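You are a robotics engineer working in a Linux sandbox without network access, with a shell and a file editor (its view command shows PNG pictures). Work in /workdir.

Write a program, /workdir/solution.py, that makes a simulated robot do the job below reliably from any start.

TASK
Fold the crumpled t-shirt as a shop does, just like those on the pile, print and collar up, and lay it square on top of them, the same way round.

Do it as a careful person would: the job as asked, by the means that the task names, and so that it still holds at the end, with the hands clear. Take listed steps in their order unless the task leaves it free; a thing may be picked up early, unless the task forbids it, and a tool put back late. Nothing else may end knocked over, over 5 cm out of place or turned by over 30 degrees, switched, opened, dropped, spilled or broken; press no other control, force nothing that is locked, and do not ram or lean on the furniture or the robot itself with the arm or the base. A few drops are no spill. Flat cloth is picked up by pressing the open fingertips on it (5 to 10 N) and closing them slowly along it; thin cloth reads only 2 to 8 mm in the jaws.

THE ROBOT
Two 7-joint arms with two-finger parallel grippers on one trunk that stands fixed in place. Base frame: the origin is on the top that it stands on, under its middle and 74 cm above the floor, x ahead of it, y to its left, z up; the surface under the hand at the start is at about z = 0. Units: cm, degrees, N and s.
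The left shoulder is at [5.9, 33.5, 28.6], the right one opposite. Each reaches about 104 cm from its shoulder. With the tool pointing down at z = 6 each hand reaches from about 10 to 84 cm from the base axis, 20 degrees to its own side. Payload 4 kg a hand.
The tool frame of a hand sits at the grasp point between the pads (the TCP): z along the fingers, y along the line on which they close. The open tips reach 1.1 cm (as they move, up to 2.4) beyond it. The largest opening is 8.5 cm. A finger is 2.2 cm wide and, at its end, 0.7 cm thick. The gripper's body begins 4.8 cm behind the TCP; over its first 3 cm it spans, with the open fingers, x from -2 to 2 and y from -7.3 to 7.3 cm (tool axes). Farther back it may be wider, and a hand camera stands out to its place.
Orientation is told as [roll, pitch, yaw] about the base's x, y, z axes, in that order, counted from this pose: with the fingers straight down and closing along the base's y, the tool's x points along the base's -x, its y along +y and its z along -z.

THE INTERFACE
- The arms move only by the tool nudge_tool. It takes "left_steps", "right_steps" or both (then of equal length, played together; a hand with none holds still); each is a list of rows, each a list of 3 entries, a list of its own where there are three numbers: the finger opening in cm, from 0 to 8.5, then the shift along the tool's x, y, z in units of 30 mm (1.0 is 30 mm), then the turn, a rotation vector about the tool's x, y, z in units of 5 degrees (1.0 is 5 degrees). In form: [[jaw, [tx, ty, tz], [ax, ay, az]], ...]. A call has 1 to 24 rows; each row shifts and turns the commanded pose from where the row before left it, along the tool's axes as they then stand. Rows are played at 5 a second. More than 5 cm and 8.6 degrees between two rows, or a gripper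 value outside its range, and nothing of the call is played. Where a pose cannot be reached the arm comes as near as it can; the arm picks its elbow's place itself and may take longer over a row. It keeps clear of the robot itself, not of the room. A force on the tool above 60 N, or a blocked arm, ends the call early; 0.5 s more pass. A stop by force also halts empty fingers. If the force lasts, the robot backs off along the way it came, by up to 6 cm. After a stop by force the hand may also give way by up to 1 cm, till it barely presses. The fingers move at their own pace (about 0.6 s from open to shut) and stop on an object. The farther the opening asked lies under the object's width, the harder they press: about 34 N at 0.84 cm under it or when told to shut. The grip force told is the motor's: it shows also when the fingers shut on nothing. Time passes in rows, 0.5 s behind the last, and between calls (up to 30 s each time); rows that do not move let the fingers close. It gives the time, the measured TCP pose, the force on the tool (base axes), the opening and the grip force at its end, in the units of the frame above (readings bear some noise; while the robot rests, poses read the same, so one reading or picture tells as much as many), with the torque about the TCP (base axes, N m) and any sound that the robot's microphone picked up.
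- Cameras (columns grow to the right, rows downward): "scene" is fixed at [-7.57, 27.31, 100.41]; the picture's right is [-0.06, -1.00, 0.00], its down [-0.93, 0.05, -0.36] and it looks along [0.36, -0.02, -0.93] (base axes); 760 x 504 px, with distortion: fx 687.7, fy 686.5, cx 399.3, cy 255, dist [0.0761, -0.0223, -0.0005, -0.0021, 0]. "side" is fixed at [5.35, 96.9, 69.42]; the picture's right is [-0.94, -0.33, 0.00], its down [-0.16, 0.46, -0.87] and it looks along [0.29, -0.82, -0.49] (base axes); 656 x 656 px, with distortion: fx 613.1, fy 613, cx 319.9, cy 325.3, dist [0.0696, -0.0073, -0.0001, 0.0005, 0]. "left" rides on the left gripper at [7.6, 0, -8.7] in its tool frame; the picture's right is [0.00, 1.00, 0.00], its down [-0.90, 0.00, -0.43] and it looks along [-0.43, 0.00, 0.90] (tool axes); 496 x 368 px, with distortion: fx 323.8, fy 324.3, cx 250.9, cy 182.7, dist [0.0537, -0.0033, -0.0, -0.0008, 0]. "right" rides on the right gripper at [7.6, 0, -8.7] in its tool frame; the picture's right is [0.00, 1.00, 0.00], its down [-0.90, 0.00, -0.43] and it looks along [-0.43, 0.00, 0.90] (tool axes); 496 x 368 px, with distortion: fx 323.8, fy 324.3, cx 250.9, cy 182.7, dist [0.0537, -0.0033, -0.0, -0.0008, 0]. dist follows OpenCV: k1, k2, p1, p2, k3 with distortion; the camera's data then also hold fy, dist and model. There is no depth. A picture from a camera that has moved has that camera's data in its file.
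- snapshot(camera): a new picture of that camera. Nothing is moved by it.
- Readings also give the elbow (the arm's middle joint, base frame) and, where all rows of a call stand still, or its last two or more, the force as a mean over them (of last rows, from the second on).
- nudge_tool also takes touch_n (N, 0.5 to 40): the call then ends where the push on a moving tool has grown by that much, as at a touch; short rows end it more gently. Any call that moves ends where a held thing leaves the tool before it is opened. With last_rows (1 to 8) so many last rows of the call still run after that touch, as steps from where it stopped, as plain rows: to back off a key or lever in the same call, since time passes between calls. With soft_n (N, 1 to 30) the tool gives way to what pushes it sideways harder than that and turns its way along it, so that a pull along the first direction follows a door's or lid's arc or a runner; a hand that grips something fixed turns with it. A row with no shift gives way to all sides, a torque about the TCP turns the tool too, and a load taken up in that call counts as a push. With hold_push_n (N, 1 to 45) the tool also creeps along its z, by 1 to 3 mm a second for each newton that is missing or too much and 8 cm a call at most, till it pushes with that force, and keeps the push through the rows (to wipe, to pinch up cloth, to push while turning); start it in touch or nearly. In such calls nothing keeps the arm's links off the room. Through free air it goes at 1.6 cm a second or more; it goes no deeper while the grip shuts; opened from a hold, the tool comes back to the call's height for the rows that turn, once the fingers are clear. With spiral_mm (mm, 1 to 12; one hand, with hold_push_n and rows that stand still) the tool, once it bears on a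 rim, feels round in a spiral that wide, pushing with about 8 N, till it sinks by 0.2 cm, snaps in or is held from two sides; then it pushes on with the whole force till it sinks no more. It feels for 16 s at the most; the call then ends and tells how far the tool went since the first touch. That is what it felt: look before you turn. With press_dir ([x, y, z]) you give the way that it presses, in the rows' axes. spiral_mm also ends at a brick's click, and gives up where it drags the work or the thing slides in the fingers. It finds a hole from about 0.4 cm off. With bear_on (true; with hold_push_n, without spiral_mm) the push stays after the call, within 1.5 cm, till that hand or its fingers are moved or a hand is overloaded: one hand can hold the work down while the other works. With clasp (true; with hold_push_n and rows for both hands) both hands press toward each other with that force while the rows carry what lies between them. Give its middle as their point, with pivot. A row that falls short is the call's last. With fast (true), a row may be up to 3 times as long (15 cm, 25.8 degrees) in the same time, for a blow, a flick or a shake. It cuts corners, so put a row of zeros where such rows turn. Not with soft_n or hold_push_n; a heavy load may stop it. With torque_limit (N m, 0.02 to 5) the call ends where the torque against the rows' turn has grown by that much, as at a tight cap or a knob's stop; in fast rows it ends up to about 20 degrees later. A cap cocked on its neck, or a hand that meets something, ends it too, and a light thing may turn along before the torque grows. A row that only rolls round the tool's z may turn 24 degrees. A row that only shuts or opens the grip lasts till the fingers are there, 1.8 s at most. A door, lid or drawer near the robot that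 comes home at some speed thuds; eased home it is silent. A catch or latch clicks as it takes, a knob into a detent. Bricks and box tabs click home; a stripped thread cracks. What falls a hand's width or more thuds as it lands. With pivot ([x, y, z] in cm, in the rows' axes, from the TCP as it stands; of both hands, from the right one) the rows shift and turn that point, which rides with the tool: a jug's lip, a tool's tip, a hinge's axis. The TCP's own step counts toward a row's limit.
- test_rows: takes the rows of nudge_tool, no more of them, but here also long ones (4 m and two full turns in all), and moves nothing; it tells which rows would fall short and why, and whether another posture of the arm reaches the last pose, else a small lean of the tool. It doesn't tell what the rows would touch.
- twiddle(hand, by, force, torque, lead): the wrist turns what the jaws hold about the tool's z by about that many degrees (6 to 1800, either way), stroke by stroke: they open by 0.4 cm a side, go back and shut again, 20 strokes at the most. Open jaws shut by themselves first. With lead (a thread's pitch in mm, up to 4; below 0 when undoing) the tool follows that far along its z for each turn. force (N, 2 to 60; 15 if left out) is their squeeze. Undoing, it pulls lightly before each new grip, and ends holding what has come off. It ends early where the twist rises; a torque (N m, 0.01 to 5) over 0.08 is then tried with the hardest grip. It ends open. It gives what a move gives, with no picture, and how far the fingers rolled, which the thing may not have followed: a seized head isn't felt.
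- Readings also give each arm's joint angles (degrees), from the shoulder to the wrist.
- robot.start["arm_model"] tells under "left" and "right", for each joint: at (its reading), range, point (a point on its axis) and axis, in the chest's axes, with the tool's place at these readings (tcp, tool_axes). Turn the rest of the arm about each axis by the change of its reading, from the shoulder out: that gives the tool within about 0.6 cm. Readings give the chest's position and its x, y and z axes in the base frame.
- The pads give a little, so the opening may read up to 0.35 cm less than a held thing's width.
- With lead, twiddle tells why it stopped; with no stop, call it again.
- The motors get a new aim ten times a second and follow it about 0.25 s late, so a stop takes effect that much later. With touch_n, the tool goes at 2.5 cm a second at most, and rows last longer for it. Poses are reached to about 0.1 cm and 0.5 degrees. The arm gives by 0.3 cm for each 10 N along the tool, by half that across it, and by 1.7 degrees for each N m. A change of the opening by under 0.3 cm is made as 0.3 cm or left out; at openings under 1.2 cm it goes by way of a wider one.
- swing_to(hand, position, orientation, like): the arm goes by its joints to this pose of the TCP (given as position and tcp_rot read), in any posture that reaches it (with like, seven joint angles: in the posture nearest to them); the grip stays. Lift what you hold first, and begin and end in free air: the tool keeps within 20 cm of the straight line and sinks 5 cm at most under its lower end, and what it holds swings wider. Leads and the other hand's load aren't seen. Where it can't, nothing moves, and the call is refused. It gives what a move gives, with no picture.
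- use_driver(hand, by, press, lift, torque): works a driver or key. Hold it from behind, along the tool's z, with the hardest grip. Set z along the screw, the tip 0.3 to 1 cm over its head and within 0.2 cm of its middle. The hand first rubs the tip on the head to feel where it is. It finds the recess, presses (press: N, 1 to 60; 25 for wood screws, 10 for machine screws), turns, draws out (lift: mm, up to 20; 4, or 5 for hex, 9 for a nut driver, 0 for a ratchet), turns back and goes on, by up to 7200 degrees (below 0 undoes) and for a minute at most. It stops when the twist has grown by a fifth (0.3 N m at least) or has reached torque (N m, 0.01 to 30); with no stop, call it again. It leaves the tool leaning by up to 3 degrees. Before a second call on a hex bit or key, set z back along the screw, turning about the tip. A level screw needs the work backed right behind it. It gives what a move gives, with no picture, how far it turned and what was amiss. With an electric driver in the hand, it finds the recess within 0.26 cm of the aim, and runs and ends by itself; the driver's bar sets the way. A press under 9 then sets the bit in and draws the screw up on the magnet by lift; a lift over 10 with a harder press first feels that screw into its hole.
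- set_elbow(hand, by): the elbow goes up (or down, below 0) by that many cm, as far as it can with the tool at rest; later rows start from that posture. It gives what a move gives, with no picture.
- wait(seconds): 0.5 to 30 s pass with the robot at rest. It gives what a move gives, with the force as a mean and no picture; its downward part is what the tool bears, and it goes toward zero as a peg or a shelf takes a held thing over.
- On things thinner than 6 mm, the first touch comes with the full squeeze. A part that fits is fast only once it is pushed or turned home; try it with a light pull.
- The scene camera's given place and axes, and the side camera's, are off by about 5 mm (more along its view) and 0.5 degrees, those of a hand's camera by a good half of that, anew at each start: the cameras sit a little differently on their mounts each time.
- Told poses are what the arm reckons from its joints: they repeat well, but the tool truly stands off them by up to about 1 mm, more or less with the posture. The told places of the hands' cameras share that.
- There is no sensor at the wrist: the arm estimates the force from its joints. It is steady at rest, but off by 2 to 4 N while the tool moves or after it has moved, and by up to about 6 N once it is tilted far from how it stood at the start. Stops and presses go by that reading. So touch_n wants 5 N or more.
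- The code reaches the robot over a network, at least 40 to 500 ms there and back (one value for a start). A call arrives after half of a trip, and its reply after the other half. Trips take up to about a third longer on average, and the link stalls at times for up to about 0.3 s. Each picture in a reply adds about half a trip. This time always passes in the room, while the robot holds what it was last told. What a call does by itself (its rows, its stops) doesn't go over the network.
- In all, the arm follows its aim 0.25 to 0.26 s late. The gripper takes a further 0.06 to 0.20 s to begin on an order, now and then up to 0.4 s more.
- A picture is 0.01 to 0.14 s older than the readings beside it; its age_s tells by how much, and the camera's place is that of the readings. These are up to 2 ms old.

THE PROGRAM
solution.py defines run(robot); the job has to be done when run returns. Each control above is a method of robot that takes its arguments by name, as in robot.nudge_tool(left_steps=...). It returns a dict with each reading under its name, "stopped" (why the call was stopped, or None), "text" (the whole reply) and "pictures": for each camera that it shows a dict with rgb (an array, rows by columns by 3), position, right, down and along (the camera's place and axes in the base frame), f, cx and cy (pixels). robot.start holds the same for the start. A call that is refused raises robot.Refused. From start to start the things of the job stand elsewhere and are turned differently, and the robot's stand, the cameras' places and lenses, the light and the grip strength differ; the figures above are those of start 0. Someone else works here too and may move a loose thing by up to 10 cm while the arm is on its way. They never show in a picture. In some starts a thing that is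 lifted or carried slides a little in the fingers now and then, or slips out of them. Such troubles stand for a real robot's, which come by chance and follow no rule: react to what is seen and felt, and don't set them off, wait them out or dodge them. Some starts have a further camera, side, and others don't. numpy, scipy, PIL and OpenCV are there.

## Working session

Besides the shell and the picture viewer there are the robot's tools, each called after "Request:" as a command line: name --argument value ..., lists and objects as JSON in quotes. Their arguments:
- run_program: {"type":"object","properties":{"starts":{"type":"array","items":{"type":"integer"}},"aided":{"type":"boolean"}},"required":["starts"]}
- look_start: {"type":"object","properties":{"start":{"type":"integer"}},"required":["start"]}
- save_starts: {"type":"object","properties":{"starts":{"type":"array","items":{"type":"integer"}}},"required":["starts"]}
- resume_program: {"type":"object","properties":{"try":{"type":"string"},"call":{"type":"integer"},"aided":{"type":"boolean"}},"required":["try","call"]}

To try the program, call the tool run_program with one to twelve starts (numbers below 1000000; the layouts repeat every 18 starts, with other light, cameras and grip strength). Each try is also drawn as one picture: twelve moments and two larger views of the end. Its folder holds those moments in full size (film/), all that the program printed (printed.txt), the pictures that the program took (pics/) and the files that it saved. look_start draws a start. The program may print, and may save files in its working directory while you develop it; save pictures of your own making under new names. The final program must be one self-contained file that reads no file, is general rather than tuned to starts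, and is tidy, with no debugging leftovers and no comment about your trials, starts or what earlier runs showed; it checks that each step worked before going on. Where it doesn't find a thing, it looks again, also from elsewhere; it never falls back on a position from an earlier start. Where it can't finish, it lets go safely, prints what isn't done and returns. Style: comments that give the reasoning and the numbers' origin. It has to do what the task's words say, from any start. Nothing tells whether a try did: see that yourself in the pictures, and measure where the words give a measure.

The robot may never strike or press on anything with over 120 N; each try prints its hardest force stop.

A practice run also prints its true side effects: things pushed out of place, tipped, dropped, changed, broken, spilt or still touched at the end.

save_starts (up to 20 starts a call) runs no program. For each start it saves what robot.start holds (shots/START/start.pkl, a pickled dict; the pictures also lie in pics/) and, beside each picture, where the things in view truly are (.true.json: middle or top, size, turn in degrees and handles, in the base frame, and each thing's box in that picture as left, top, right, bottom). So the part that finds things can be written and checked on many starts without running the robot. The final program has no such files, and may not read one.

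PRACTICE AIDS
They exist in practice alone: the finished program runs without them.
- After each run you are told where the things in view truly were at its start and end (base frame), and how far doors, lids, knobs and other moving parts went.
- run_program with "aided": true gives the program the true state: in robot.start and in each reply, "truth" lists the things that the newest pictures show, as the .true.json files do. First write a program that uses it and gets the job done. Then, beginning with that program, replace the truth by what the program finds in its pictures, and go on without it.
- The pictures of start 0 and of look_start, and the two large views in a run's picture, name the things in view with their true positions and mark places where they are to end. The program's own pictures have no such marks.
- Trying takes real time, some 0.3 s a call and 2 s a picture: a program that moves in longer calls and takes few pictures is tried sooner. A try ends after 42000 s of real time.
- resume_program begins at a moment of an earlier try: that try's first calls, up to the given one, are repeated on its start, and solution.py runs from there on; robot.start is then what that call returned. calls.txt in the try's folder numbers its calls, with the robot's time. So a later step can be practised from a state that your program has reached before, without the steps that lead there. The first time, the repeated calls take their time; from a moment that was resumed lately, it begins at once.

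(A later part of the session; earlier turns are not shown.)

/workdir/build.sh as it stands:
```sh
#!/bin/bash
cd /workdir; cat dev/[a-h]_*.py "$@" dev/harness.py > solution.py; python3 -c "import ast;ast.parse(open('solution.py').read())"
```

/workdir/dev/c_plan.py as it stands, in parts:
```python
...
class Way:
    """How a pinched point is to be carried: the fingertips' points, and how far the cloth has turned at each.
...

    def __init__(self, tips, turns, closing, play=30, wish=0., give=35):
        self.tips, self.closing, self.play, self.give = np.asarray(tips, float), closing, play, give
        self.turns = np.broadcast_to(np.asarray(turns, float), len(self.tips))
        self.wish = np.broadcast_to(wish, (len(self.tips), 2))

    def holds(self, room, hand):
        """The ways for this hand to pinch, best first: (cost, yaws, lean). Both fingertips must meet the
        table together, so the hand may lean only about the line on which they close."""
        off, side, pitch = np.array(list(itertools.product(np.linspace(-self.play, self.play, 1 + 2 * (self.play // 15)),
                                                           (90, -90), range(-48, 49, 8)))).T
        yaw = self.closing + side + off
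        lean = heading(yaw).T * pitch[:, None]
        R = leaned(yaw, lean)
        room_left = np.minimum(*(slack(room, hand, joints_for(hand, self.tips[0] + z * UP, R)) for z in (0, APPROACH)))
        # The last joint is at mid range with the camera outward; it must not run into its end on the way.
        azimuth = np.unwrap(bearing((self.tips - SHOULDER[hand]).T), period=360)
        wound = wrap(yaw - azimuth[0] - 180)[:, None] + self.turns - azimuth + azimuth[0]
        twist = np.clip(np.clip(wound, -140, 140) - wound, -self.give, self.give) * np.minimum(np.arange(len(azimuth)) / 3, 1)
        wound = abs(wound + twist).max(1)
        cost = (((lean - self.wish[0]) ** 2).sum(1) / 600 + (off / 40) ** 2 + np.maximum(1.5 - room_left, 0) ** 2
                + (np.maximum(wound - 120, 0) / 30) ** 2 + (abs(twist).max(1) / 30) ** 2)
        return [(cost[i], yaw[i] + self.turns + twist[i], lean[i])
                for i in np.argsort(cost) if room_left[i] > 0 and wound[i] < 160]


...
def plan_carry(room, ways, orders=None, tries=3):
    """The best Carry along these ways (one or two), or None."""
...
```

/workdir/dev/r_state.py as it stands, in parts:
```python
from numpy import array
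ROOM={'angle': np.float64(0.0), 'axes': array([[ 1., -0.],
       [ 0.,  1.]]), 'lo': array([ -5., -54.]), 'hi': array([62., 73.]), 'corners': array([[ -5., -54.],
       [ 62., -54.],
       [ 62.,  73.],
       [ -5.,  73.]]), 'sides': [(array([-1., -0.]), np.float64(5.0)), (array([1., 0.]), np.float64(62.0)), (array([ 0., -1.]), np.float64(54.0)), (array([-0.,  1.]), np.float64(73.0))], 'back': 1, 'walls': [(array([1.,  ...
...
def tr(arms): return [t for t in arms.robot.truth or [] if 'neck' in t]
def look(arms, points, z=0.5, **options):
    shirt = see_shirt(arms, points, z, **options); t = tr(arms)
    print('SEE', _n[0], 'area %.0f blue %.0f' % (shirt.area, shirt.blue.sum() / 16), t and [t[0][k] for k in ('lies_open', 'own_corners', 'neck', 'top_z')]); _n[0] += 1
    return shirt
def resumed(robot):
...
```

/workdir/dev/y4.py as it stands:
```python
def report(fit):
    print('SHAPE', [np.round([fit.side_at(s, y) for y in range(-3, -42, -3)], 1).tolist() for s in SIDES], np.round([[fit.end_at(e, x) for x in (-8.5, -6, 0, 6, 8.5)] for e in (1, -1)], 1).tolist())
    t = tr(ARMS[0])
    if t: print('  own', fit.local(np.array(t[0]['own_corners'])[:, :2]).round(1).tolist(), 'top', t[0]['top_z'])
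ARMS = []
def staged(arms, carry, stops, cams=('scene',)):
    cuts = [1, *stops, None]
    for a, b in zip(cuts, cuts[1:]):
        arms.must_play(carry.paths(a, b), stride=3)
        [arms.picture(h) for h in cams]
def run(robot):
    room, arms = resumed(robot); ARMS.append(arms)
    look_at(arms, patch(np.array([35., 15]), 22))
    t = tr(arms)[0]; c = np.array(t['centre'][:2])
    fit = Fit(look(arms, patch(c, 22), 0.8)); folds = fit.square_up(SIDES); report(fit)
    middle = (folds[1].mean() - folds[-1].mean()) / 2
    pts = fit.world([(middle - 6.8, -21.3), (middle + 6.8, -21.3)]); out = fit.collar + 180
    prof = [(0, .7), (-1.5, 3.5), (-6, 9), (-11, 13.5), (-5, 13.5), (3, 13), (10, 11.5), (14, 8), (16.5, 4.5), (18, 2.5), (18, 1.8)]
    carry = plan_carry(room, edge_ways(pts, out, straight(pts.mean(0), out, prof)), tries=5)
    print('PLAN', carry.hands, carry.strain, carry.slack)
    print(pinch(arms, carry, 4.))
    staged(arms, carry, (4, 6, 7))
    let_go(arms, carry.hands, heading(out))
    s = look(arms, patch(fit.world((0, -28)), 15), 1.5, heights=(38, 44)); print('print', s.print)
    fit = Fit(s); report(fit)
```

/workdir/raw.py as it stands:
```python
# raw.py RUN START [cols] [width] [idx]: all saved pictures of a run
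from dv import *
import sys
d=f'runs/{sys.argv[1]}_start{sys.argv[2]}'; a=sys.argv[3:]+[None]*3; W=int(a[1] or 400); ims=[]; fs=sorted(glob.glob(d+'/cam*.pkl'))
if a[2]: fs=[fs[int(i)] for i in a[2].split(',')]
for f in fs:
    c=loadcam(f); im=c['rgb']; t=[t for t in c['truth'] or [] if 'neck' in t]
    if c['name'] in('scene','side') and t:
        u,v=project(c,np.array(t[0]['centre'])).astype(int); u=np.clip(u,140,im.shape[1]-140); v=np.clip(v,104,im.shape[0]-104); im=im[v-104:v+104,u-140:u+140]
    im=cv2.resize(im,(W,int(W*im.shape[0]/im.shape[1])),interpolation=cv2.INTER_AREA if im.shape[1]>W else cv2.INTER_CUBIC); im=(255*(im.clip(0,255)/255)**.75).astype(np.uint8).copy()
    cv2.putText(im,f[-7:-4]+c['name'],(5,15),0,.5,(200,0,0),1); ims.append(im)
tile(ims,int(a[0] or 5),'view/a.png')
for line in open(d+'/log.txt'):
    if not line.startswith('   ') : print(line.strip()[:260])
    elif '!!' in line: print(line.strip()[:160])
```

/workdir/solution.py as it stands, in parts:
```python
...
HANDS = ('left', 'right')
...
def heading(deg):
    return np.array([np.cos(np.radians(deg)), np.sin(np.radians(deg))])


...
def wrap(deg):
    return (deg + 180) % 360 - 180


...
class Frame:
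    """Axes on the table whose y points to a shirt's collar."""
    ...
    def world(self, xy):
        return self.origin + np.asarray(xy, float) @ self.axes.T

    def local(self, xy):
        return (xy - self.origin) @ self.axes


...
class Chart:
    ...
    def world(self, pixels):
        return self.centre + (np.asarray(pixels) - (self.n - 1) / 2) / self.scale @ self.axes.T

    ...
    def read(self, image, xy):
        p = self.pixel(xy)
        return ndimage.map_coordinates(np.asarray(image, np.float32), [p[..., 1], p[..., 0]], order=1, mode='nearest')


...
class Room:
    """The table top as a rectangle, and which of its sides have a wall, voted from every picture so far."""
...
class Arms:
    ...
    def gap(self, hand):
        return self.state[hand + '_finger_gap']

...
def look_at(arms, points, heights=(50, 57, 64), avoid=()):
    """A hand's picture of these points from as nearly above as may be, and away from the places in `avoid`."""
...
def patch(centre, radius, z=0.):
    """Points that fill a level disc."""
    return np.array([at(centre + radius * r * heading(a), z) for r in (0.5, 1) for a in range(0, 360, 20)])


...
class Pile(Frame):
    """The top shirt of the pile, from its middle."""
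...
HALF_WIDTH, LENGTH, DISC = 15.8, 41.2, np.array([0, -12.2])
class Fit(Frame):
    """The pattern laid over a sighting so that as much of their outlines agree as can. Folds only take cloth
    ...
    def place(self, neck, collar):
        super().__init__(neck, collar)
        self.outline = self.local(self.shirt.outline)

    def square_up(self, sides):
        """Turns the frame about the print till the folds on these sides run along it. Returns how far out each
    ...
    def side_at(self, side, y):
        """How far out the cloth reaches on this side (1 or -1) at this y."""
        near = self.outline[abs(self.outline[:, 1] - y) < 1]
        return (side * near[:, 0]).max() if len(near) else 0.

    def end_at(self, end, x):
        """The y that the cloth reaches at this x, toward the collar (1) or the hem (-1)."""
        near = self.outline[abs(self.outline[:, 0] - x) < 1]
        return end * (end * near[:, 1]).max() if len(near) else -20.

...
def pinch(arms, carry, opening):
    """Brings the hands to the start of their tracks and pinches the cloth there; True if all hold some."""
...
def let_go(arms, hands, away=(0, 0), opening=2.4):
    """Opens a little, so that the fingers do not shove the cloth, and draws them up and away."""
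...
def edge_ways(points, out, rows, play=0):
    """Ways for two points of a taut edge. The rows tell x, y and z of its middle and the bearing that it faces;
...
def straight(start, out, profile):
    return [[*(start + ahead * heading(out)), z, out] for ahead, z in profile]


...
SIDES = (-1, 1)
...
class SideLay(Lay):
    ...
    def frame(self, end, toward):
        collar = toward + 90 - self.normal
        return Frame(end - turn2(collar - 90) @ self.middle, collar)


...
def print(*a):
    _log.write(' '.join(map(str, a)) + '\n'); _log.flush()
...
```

Request:
resume_program --try "016_start17" --call 75 --aided true

```text
start 17: the program ran to its end; ended at 284 s after 26 calls; force stops 0; side effects: none; picture: runs/018_start17/film.png
truly, at the start (base frame, cm): teal t-shirt middle [15.7, 9.0, 2.6], its own corners (two of the hem, then the upper outer ends) [[17.4, 8.0, 0.1], [15.0, 14.3, 0.1], [13.5, 18.2, 0.5], [21.0, 0.6, 0.1]], the middle of its top edge [17.6, 20.3, 0.1], 24% lying open; folded teal t-shirt middle [25.5, -15.4, 5.2], turned -65.0 degrees; folded teal t-shirt middle [25.4, -15.9, 3.1], turned -64.0 degrees; folded teal t-shirt middle [26.2, -16.1, 1.0], turned -67.0 degrees
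truly, at the end (base frame, cm): teal t-shirt middle [33.2, 11.3, 1.4], its own corners (two of the hem, then the upper outer ends) [[27.7, 13.8, 0.1], [38.3, 10.7, 0.1], [32.3, 16.4, 1.1], [36.0, 15.7, 1.8]], the middle of its top edge [36.0, 21.3, 0.2], 29% lying open; folded teal t-shirt middle [25.5, -15.4, 5.2], turned -65.0 degrees; folded teal t-shirt middle [25.4, -15.9, 3.1], turned -64.0 degrees; folded teal t-shirt middle [26.2, -16.1, 1.0], turned -67.0 degrees
```

```bash
cd /workdir; grep "own" runs/018_start17/log.txt; python3 raw.py 018 17 4 420 | sed 's/np.float64//g'; tail -3 runs/018_start17/calls.txt
```

```text
  own [[-6.0, -42.6], [6.3, -40.5], [-3.9, -9.8], [1.2, -9.0]] top 3.2
  own [[-5.5, -9.9], [5.5, -10.7], [-1.6, -6.4], [2.2, -6.3]] top 3.6
SEE 0 area 789 blue 37 [0.54, [[24.9, 2.4, 0.2], [37.3, 1.2, 0.2], [35.4, 33.5, 0.1], [40.6, 33.0, 0.6]], [41.8, 40.4, 0.2], 3.2]
SHAPE [[9.6, 9.5, 9.8, 9.7, 9.5, 9.5, 9.5, 9.5, 9.5, 9.7, 9.8, 10.0, 9.7], [9.4, 9.7, 9.8, 9.6, 9.0, 9.0, 9.0, 9.3, 9.6, 9.7, 9.6, 10.0, 9.8]] [[-1.2, 0.3, -0.9, 0.1, -1.6], [-42.7, -42.6, -42.1, -41.5, -41.2]]
own [[-6.0, -42.6], [6.3, -40.5], [-3.9, -9.8], [1.2, -9.0]] top 3.2
PLAN ['right', 'left'] 4.1996940726821235 0.013192606711541544
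True
SEE 1 area 385 blue 39 [0.29, [[27.7, 13.8, 0.1], [38.3, 10.7, 0.1], [32.3, 16.4, 1.1], [36.0, 15.7, 1.8]], [36.0, 21.3, 0.2], 3.6]
print (array([32.71312003, 10.94571846]), 79, 4.46382999420166)
SHAPE [[10.7, 11.0, 10.6, 10.1, 10.0, 9.7, -7.0, 0.0, 0.0, 0.0, 0.0, 0.0, 0.0], [11.3, 11.2, 11.2, 10.5, 10.2, 9.9, 7.0, 0.0, 0.0, 0.0, 0.0, 0.0, 0.0]] [[-0.6, 0.2, -0.2, 0.8, -0.5], [-19.2, -19.5, -19.9, -20.0, -19.6]]
own [[-5.5, -9.9], [5.5, -10.7], [-1.6, -6.4], [2.2, -6.3]] top 3.6
99 281.9 s swing_to
100 283.5 s nudge_tool
101 283.6 s snapshot
```

View /workdir/view/a.png

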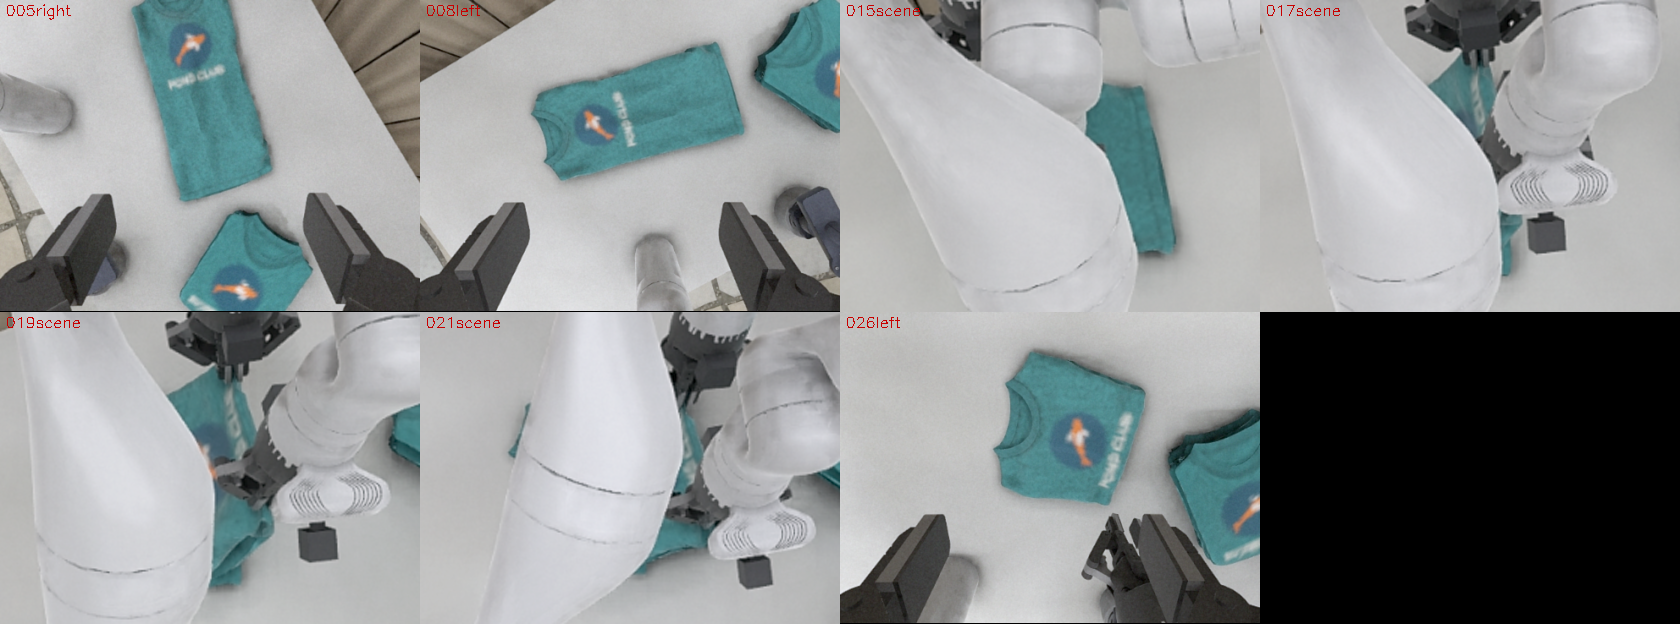

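```bash
cd /workdir && python3 - <<'E'
def sub(p,a,b):
    s=open(p).read(); assert a in s,(p,a); open(p,'w').write(s.replace(a,b,1))
c='dev/c_plan.py'
sub(c,"wish=0., give=35):","wish=0., give=35, tilt=0.):")
sub(c,"        self.turns = np.broadcast_to(np.asarray(turns, float), len(self.tips))\n","        self.turns, self.tilt = np.broadcast_to(np.asarray(turns, float), len(self.tips)), tilt\n")
sub(c,"lean = heading(yaw).T * pitch[:, None]\n","lean = heading(yaw).T * pitch[:, None] + self.tilt\n")
s=open('dev/y4.py').read()
s=s[:s.index('def run(robot)')]
open('dev/y_lib.py','w').write(s+'''
def shoulder_ways(frame, pile, middle, half, y, length, across=True, lean=12, ahead=0):
    out = frame.collar; final = out + wrap(pile.collar - out); L = length
    start = frame.world((middle, y)); end_y = 9.95 + y
    rows = [[*(start + s * heading(out)), z, out] for s, z in ((0, 1.6), (-.5, 4), (-.25 * L, .65 * L), (-.6 * L, L + 1), (-.7 * L, L + 5))]
    over = [*pile.world((0, end_y - L + 1.)), pile.top + L + 3.5, final]
    rows += list(np.linspace([*rows[-1][:2], over[2], out], over, 5))
    n = len(rows)
    for a, r in ((86, L), (72, L - .6), (55, L - .9), (38, L - .8), (22, L - .4), (10, L)):
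        rows.append([*pile.world((0, end_y - L + r * np.cos(np.radians(a)))), pile.top + 1 + r * np.sin(np.radians(a)) - (2 if a == 10 else 0) * .5, final])
    rows.append([*pile.world((0, end_y + .2)), pile.top + 1.7, final])
    rows = np.array(rows); turns = rows[:, 3] - out; x = heading(rows[:, 3] - 90).T
    return [Way(np.c_[rows[:, :2] + s * half * x, rows[:, 2]], turns, out - 90 * across, 0,
                s * lean * x + ahead * heading(rows[:, 3]).T * np.interp(np.arange(len(rows)), (n, len(rows) - 2), (0, 1))[:, None], tilt=s * lean * x[0] * across) for s in SIDES], n
def final(arms):
    room = arms.room
    look_at(arms, patch(room.pile.centre, 14, room.pile.top + 2), heights=(38, 44))
    T = arms.robot.truth; t = tr(arms)[0]
    print('END corners', room.pile.local(np.array(t['corners'])[:, :2]).round(1).tolist(), 'own', room.pile.local(np.array(t['own_corners'])[:, :2]).round(1).tolist(), 'top', t['top_z'], [(p['centre'], p['yaw']) for p in T if 'folded' in p['name']])
def make_packet(room, arms, prof, at_y, opening=4.):
    fit = Fit(look(arms, patch(np.array([35., 20]), 22), 0.8)); folds = fit.square_up(SIDES); report(fit)
    middle = (folds[1].mean() - folds[-1].mean()) / 2
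    pts = fit.world([(middle - 6.8, at_y), (middle + 6.8, at_y)]); out = fit.collar + 180
    carry = plan_carry(room, edge_ways(pts, out, straight(pts.mean(0), out, prof)), tries=5)
    print('PLAN', carry.hands, carry.strain, carry.slack)
    print(pinch(arms, carry, opening))
    staged(arms, carry, (5, 6), carry.hands[:1])
    let_go(arms, carry.hands, heading(out))
    s = look(arms, patch(fit.world((0, -22)), 15), 2., heights=(38, 44)); print('print', s.print)
    fit = Fit(s); fit.place(s.print[0] - DISC[1] * heading(s.print[1]), s.print[1]); report(fit)
    return fit
def shoulder_carry(room, arms, fit, y=-5.5, inset=2.2, opening=5., **kw):
    l, r = fit.side_at(-1, y), fit.side_at(1, y)
    ways, n = shoulder_ways(fit, room.pile, (r - l) / 2, (r + l) / 2 - inset, y, y - fit.end_at(-1, 0) - 1, **kw)
    carry = plan_carry(room, ways, tries=6)
    print('PLAN', carry.hands, carry.strain, carry.slack, [t.leans[[0, -1]].round().tolist() for t in carry.tracks])
    print(pinch(arms, carry, opening), [arms.gap(h) for h in HANDS])
    staged(arms, carry, (2, n, n + 3), ('scene',) + tuple(carry.hands[:1]))
    let_go(arms, carry.hands, (0, 0), 4.5)
    final(arms)
''')
open('dev/y4.py','w').write('''
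def run(robot):
    room, arms = resumed(robot); ARMS.append(arms)
    fit = make_packet(room, arms, [(0, .7), (-1.5, 3.5), (-6, 9), (-11, 14), (-11, 17.5), (-3, 17.5), (2, 14), (6, 9), (9, 4.5), (10.5, 2.5), (10.5, 1.8)], -22.6)
    shoulder_carry(room, arms, fit)
''')
E
./build.sh dev/r_state.py dev/y_lib.py dev/y4.py; cat > t_y.py <<'E'
import numpy as np,os
os.makedirs('/tmp/fk',exist_ok=True); os.chdir('/tmp/fk')
G={}; exec(open('/workdir/solution.py').read(),G); globals().update({k:v for k,v in G.items() if k!='print'})
room=Room(); room.__dict__.update(ROOM); room.pile=Pile(np.array([25.5,-15.4])-2.25*heading(25),25,6.2)
for across in (True,False):
  ways,n=shoulder_ways(Frame(np.array([37.,28]),79),room.pile,0,8.5,-5.5,16,across)
  c=plan_carry(room,ways,tries=6); print(c and (c.hands,c.strain,c.slack,[t.leans[[0,n,-1]].round().tolist() for t in c.tracks]))
E
python3 t_y.py
```

```text
(['right', 'left'], np.float64(2.1193771002403268), np.float64(1.4125145986850853), [[[-15.0, -13.0], [-18.0, 0.0], [-27.0, 0.0]], [[13.0, 6.0], [9.0, 0.0], [9.0, -9.0]]])
(['left', 'right'], np.float64(1.8808028068249651), np.float64(0.5433870321197567), [[[8.0, -2.0], [-9.0, 9.0], [-9.0, 9.0]], [[8.0, -2.0], [18.0, -9.0], [9.0, -9.0]]])
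```

```bash
cd /workdir && ls && wc -l dev/*.py && cat build.sh
```

```text
big.py
build.sh
dev
dev_old
dig.sh
dry.py
dv.py
endview.py
fake.py
geo.py
mkres.py
mont.py
pics
pinches.py
raw.py
runs
sheet.py
shots
show.py
solution.py
start0
t_c1.py
t_f1.py
t_j1.py
t_l1.py
t_l2.py
t_lay.py
t_mask.py
t_p1.py
t_p2.py
t_p3.py
t_pile0.py
t_room.py
t_t1.py
t_tow.py
t_w1.py
t_wall.py
t_y.py
tables.pkl
view
   248 dev/a_base.py
   102 dev/b_room.py
   237 dev/c_plan.py
   112 dev/d_arms.py
    64 dev/e_eyes.py
   270 dev/f_find.py
   304 dev/g_cloth.py
   235 dev/h_job.py
    39 dev/harness.py
    69 dev/lib0.py
    23 dev/r_state.py
    11 dev/x1.py
    36 dev/x2.py
    34 dev/x3.py
    20 dev/x4.py
    24 dev/y1.py
    45 dev/y2.py
    25 dev/y3.py
     5 dev/y4.py
    50 dev/y_lib.py
  1953 total
#!/bin/bash
cd /workdir; cat dev/[a-h]_*.py "$@" dev/harness.py > solution.py; python3 -c "import ast;ast.parse(open('solution.py').read())"
```

```bash
cd /workdir && cat dev/y_lib.py dev/y4.py dev/r_state.py | cut -c1-220
```

```text
def report(fit):
    print('SHAPE', [np.round([fit.side_at(s, y) for y in range(-3, -42, -3)], 1).tolist() for s in SIDES], np.round([[fit.end_at(e, x) for x in (-8.5, -6, 0, 6, 8.5)] for e in (1, -1)], 1).tolist())
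    t = tr(ARMS[0])
    if t: print('  own', fit.local(np.array(t[0]['own_corners'])[:, :2]).round(1).tolist(), 'top', t[0]['top_z'])
ARMS = []
def staged(arms, carry, stops, cams=('scene',)):
    cuts = [1, *stops, None]
    for a, b in zip(cuts, cuts[1:]):
        arms.must_play(carry.paths(a, b), stride=3)
        [arms.picture(h) for h in cams]

def shoulder_ways(frame, pile, middle, half, y, length, across=True, lean=12, ahead=0):
    out = frame.collar; final = out + wrap(pile.collar - out); L = length
    start = frame.world((middle, y)); end_y = 9.95 + y
    rows = [[*(start + s * heading(out)), z, out] for s, z in ((0, 1.6), (-.5, 4), (-.25 * L, .65 * L), (-.6 * L, L + 1), (-.7 * L, L + 5))]
    over = [*pile.world((0, end_y - L + 1.)), pile.top + L + 3.5, final]
    rows += list(np.linspace([*rows[-1][:2], over[2], out], over, 5))
    n = len(rows)
    for a, r in ((86, L), (72, L - .6), (55, L - .9), (38, L - .8), (22, L - .4), (10, L)):
        rows.append([*pile.world((0, end_y - L + r * np.cos(np.radians(a)))), pile.top + 1 + r * np.sin(np.radians(a)) - (2 if a == 10 else 0) * .5, final])
    rows.append([*pile.world((0, end_y + .2)), pile.top + 1.7, final])
    rows = np.array(rows); turns = rows[:, 3] - out; x = heading(rows[:, 3] - 90).T
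    return [Way(np.c_[rows[:, :2] + s * half * x, rows[:, 2]], turns, out - 90 * across, 0,
                s * lean * x + ahead * heading(rows[:, 3]).T * np.interp(np.arange(len(rows)), (n, len(rows) - 2), (0, 1))[:, None], tilt=s * lean * x[0] * across) for s in SIDES], n
def final(arms):
    room = arms.room
    look_at(arms, patch(room.pile.centre, 14, room.pile.top + 2), heights=(38, 44))
    T = arms.robot.truth; t = tr(arms)[0]
    print('END corners', room.pile.local(np.array(t['corners'])[:, :2]).round(1).tolist(), 'own', room.pile.local(np.array(t['own_corners'])[:, :2]).round(1).tolist(), 'top', t['top_z'], [(p['centre'], p['yaw']) for p in
def make_packet(room, arms, prof, at_y, opening=4.):
    fit = Fit(look(arms, patch(np.array([35., 20]), 22), 0.8)); folds = fit.square_up(SIDES); report(fit)
    middle = (folds[1].mean() - folds[-1].mean()) / 2
    pts = fit.world([(middle - 6.8, at_y), (middle + 6.8, at_y)]); out = fit.collar + 180
    carry = plan_carry(room, edge_ways(pts, out, straight(pts.mean(0), out, prof)), tries=5)
    print('PLAN', carry.hands, carry.strain, carry.slack)
    print(pinch(arms, carry, opening))
    staged(arms, carry, (5, 6), carry.hands[:1])
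    let_go(arms, carry.hands, heading(out))
    s = look(arms, patch(fit.world((0, -22)), 15), 2., heights=(38, 44)); print('print', s.print)
    fit = Fit(s); fit.place(s.print[0] - DISC[1] * heading(s.print[1]), s.print[1]); report(fit)
    return fit
def shoulder_carry(room, arms, fit, y=-5.5, inset=2.2, opening=5., **kw):
    l, r = fit.side_at(-1, y), fit.side_at(1, y)
    ways, n = shoulder_ways(fit, room.pile, (r - l) / 2, (r + l) / 2 - inset, y, y - fit.end_at(-1, 0) - 1, **kw)
    carry = plan_carry(room, ways, tries=6)
    print('PLAN', carry.hands, carry.strain, carry.slack, [t.leans[[0, -1]].round().tolist() for t in carry.tracks])
    print(pinch(arms, carry, opening), [arms.gap(h) for h in HANDS])
    staged(arms, carry, (2, n, n + 3), ('scene',) + tuple(carry.hands[:1]))
    let_go(arms, carry.hands, (0, 0), 4.5)
    final(arms)

def run(robot):
    room, arms = resumed(robot); ARMS.append(arms)
    fit = make_packet(room, arms, [(0, .7), (-1.5, 3.5), (-6, 9), (-11, 14), (-11, 17.5), (-3, 17.5), (2, 14), (6, 9), (9, 4.5), (10.5, 2.5), (10.5, 1.8)], -22.6)
    shoulder_carry(room, arms, fit)


from numpy import array
ROOM={'angle': np.float64(0.0), 'axes': array([[ 1., -0.],
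       [ 0.,  1.]]), 'lo': array([ -5., -54.]), 'hi': array([62., 73.]), 'corners': array([[ -5., -54.],
       [ 62., -54.],
       [ 62.,  73.],
       [ -5.,  73.]]), 'sides': [(array([-1., -0.]), np.float64(5.0)), (array([1., 0.]), np.float64(62.0)), (array([ 0., -1.]), np.float64(54.0)), (array([-0.,  1.]), np.float64(73.0))], 'back': 1, 'walls': [(array([1., 
def note(*a): print(*a)
_n = [0]
def tr(arms): return [t for t in arms.robot.truth or [] if 'neck' in t]
def look(arms, points, z=0.5, **options):
    shirt = see_shirt(arms, points, z, **options); t = tr(arms)
    print('SEE', _n[0], 'area %.0f blue %.0f' % (shirt.area, shirt.blue.sum() / 16), t and [t[0][k] for k in ('lies_open', 'own_corners', 'neck', 'top_z')]); _n[0] += 1
    return shirt
def resumed(robot):
    Room.add=lambda s,c:None; Room.fit=lambda s:None
    room=Room(); room.__dict__.update(ROOM); room.pile=Pile(np.array([25.5, -15.4])-2.25*heading(25.0),25.0,6.2)
    pics={h:robot.snapshot(camera=h)['pictures'][h] for h in HANDS}
    robot.start=dict(robot.start,pictures=pics); arms=Arms(robot,room)
    arms.state=robot.wait(seconds=0.5); arms.jaw={h:min(8.5,round(arms.gap(h),1)) if arms.gap(h)>1.2 else 0 for h in HANDS}
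    room.ease=Ease(room)
    return room,arms
```

Request:
resume_program --try "016_start17" --call 75 --aided true

```text
start 17: the program ran to its end; ended at 336 s after 49 calls; force stops 0; side effects: none; picture: runs/019_start17/film.png
truly, at the start (base frame, cm): teal t-shirt middle [15.7, 9.0, 2.6], its own corners (two of the hem, then the upper outer ends) [[17.4, 8.0, 0.1], [15.0, 14.3, 0.1], [13.5, 18.2, 0.5], [21.0, 0.6, 0.1]], the middle of its top edge [17.6, 20.3, 0.1], 24% lying open; folded teal t-shirt middle [25.5, -15.4, 5.2], turned -65.0 degrees; folded teal t-shirt middle [25.4, -15.9, 3.1], turned -64.0 degrees; folded teal t-shirt middle [26.2, -16.1, 1.0], turned -67.0 degrees
truly, at the end (base frame, cm): teal t-shirt middle [20.6, -14.6, 6.2], its own corners (two of the hem, then the upper outer ends) [[13.1, -4.7, 1.6], [23.3, -8.0, 7.3], [30.3, -21.0, 6.3], [22.1, -9.9, 7.6]], the middle of its top edge [33.9, -12.1, 6.4], 38% lying open; folded teal t-shirt middle [25.5, -15.4, 5.2], turned -65.0 degrees; folded teal t-shirt middle [25.4, -15.9, 3.1], turned -64.0 degrees; folded teal t-shirt middle [26.2, -16.1, 1.0], turned -67.0 degrees
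```

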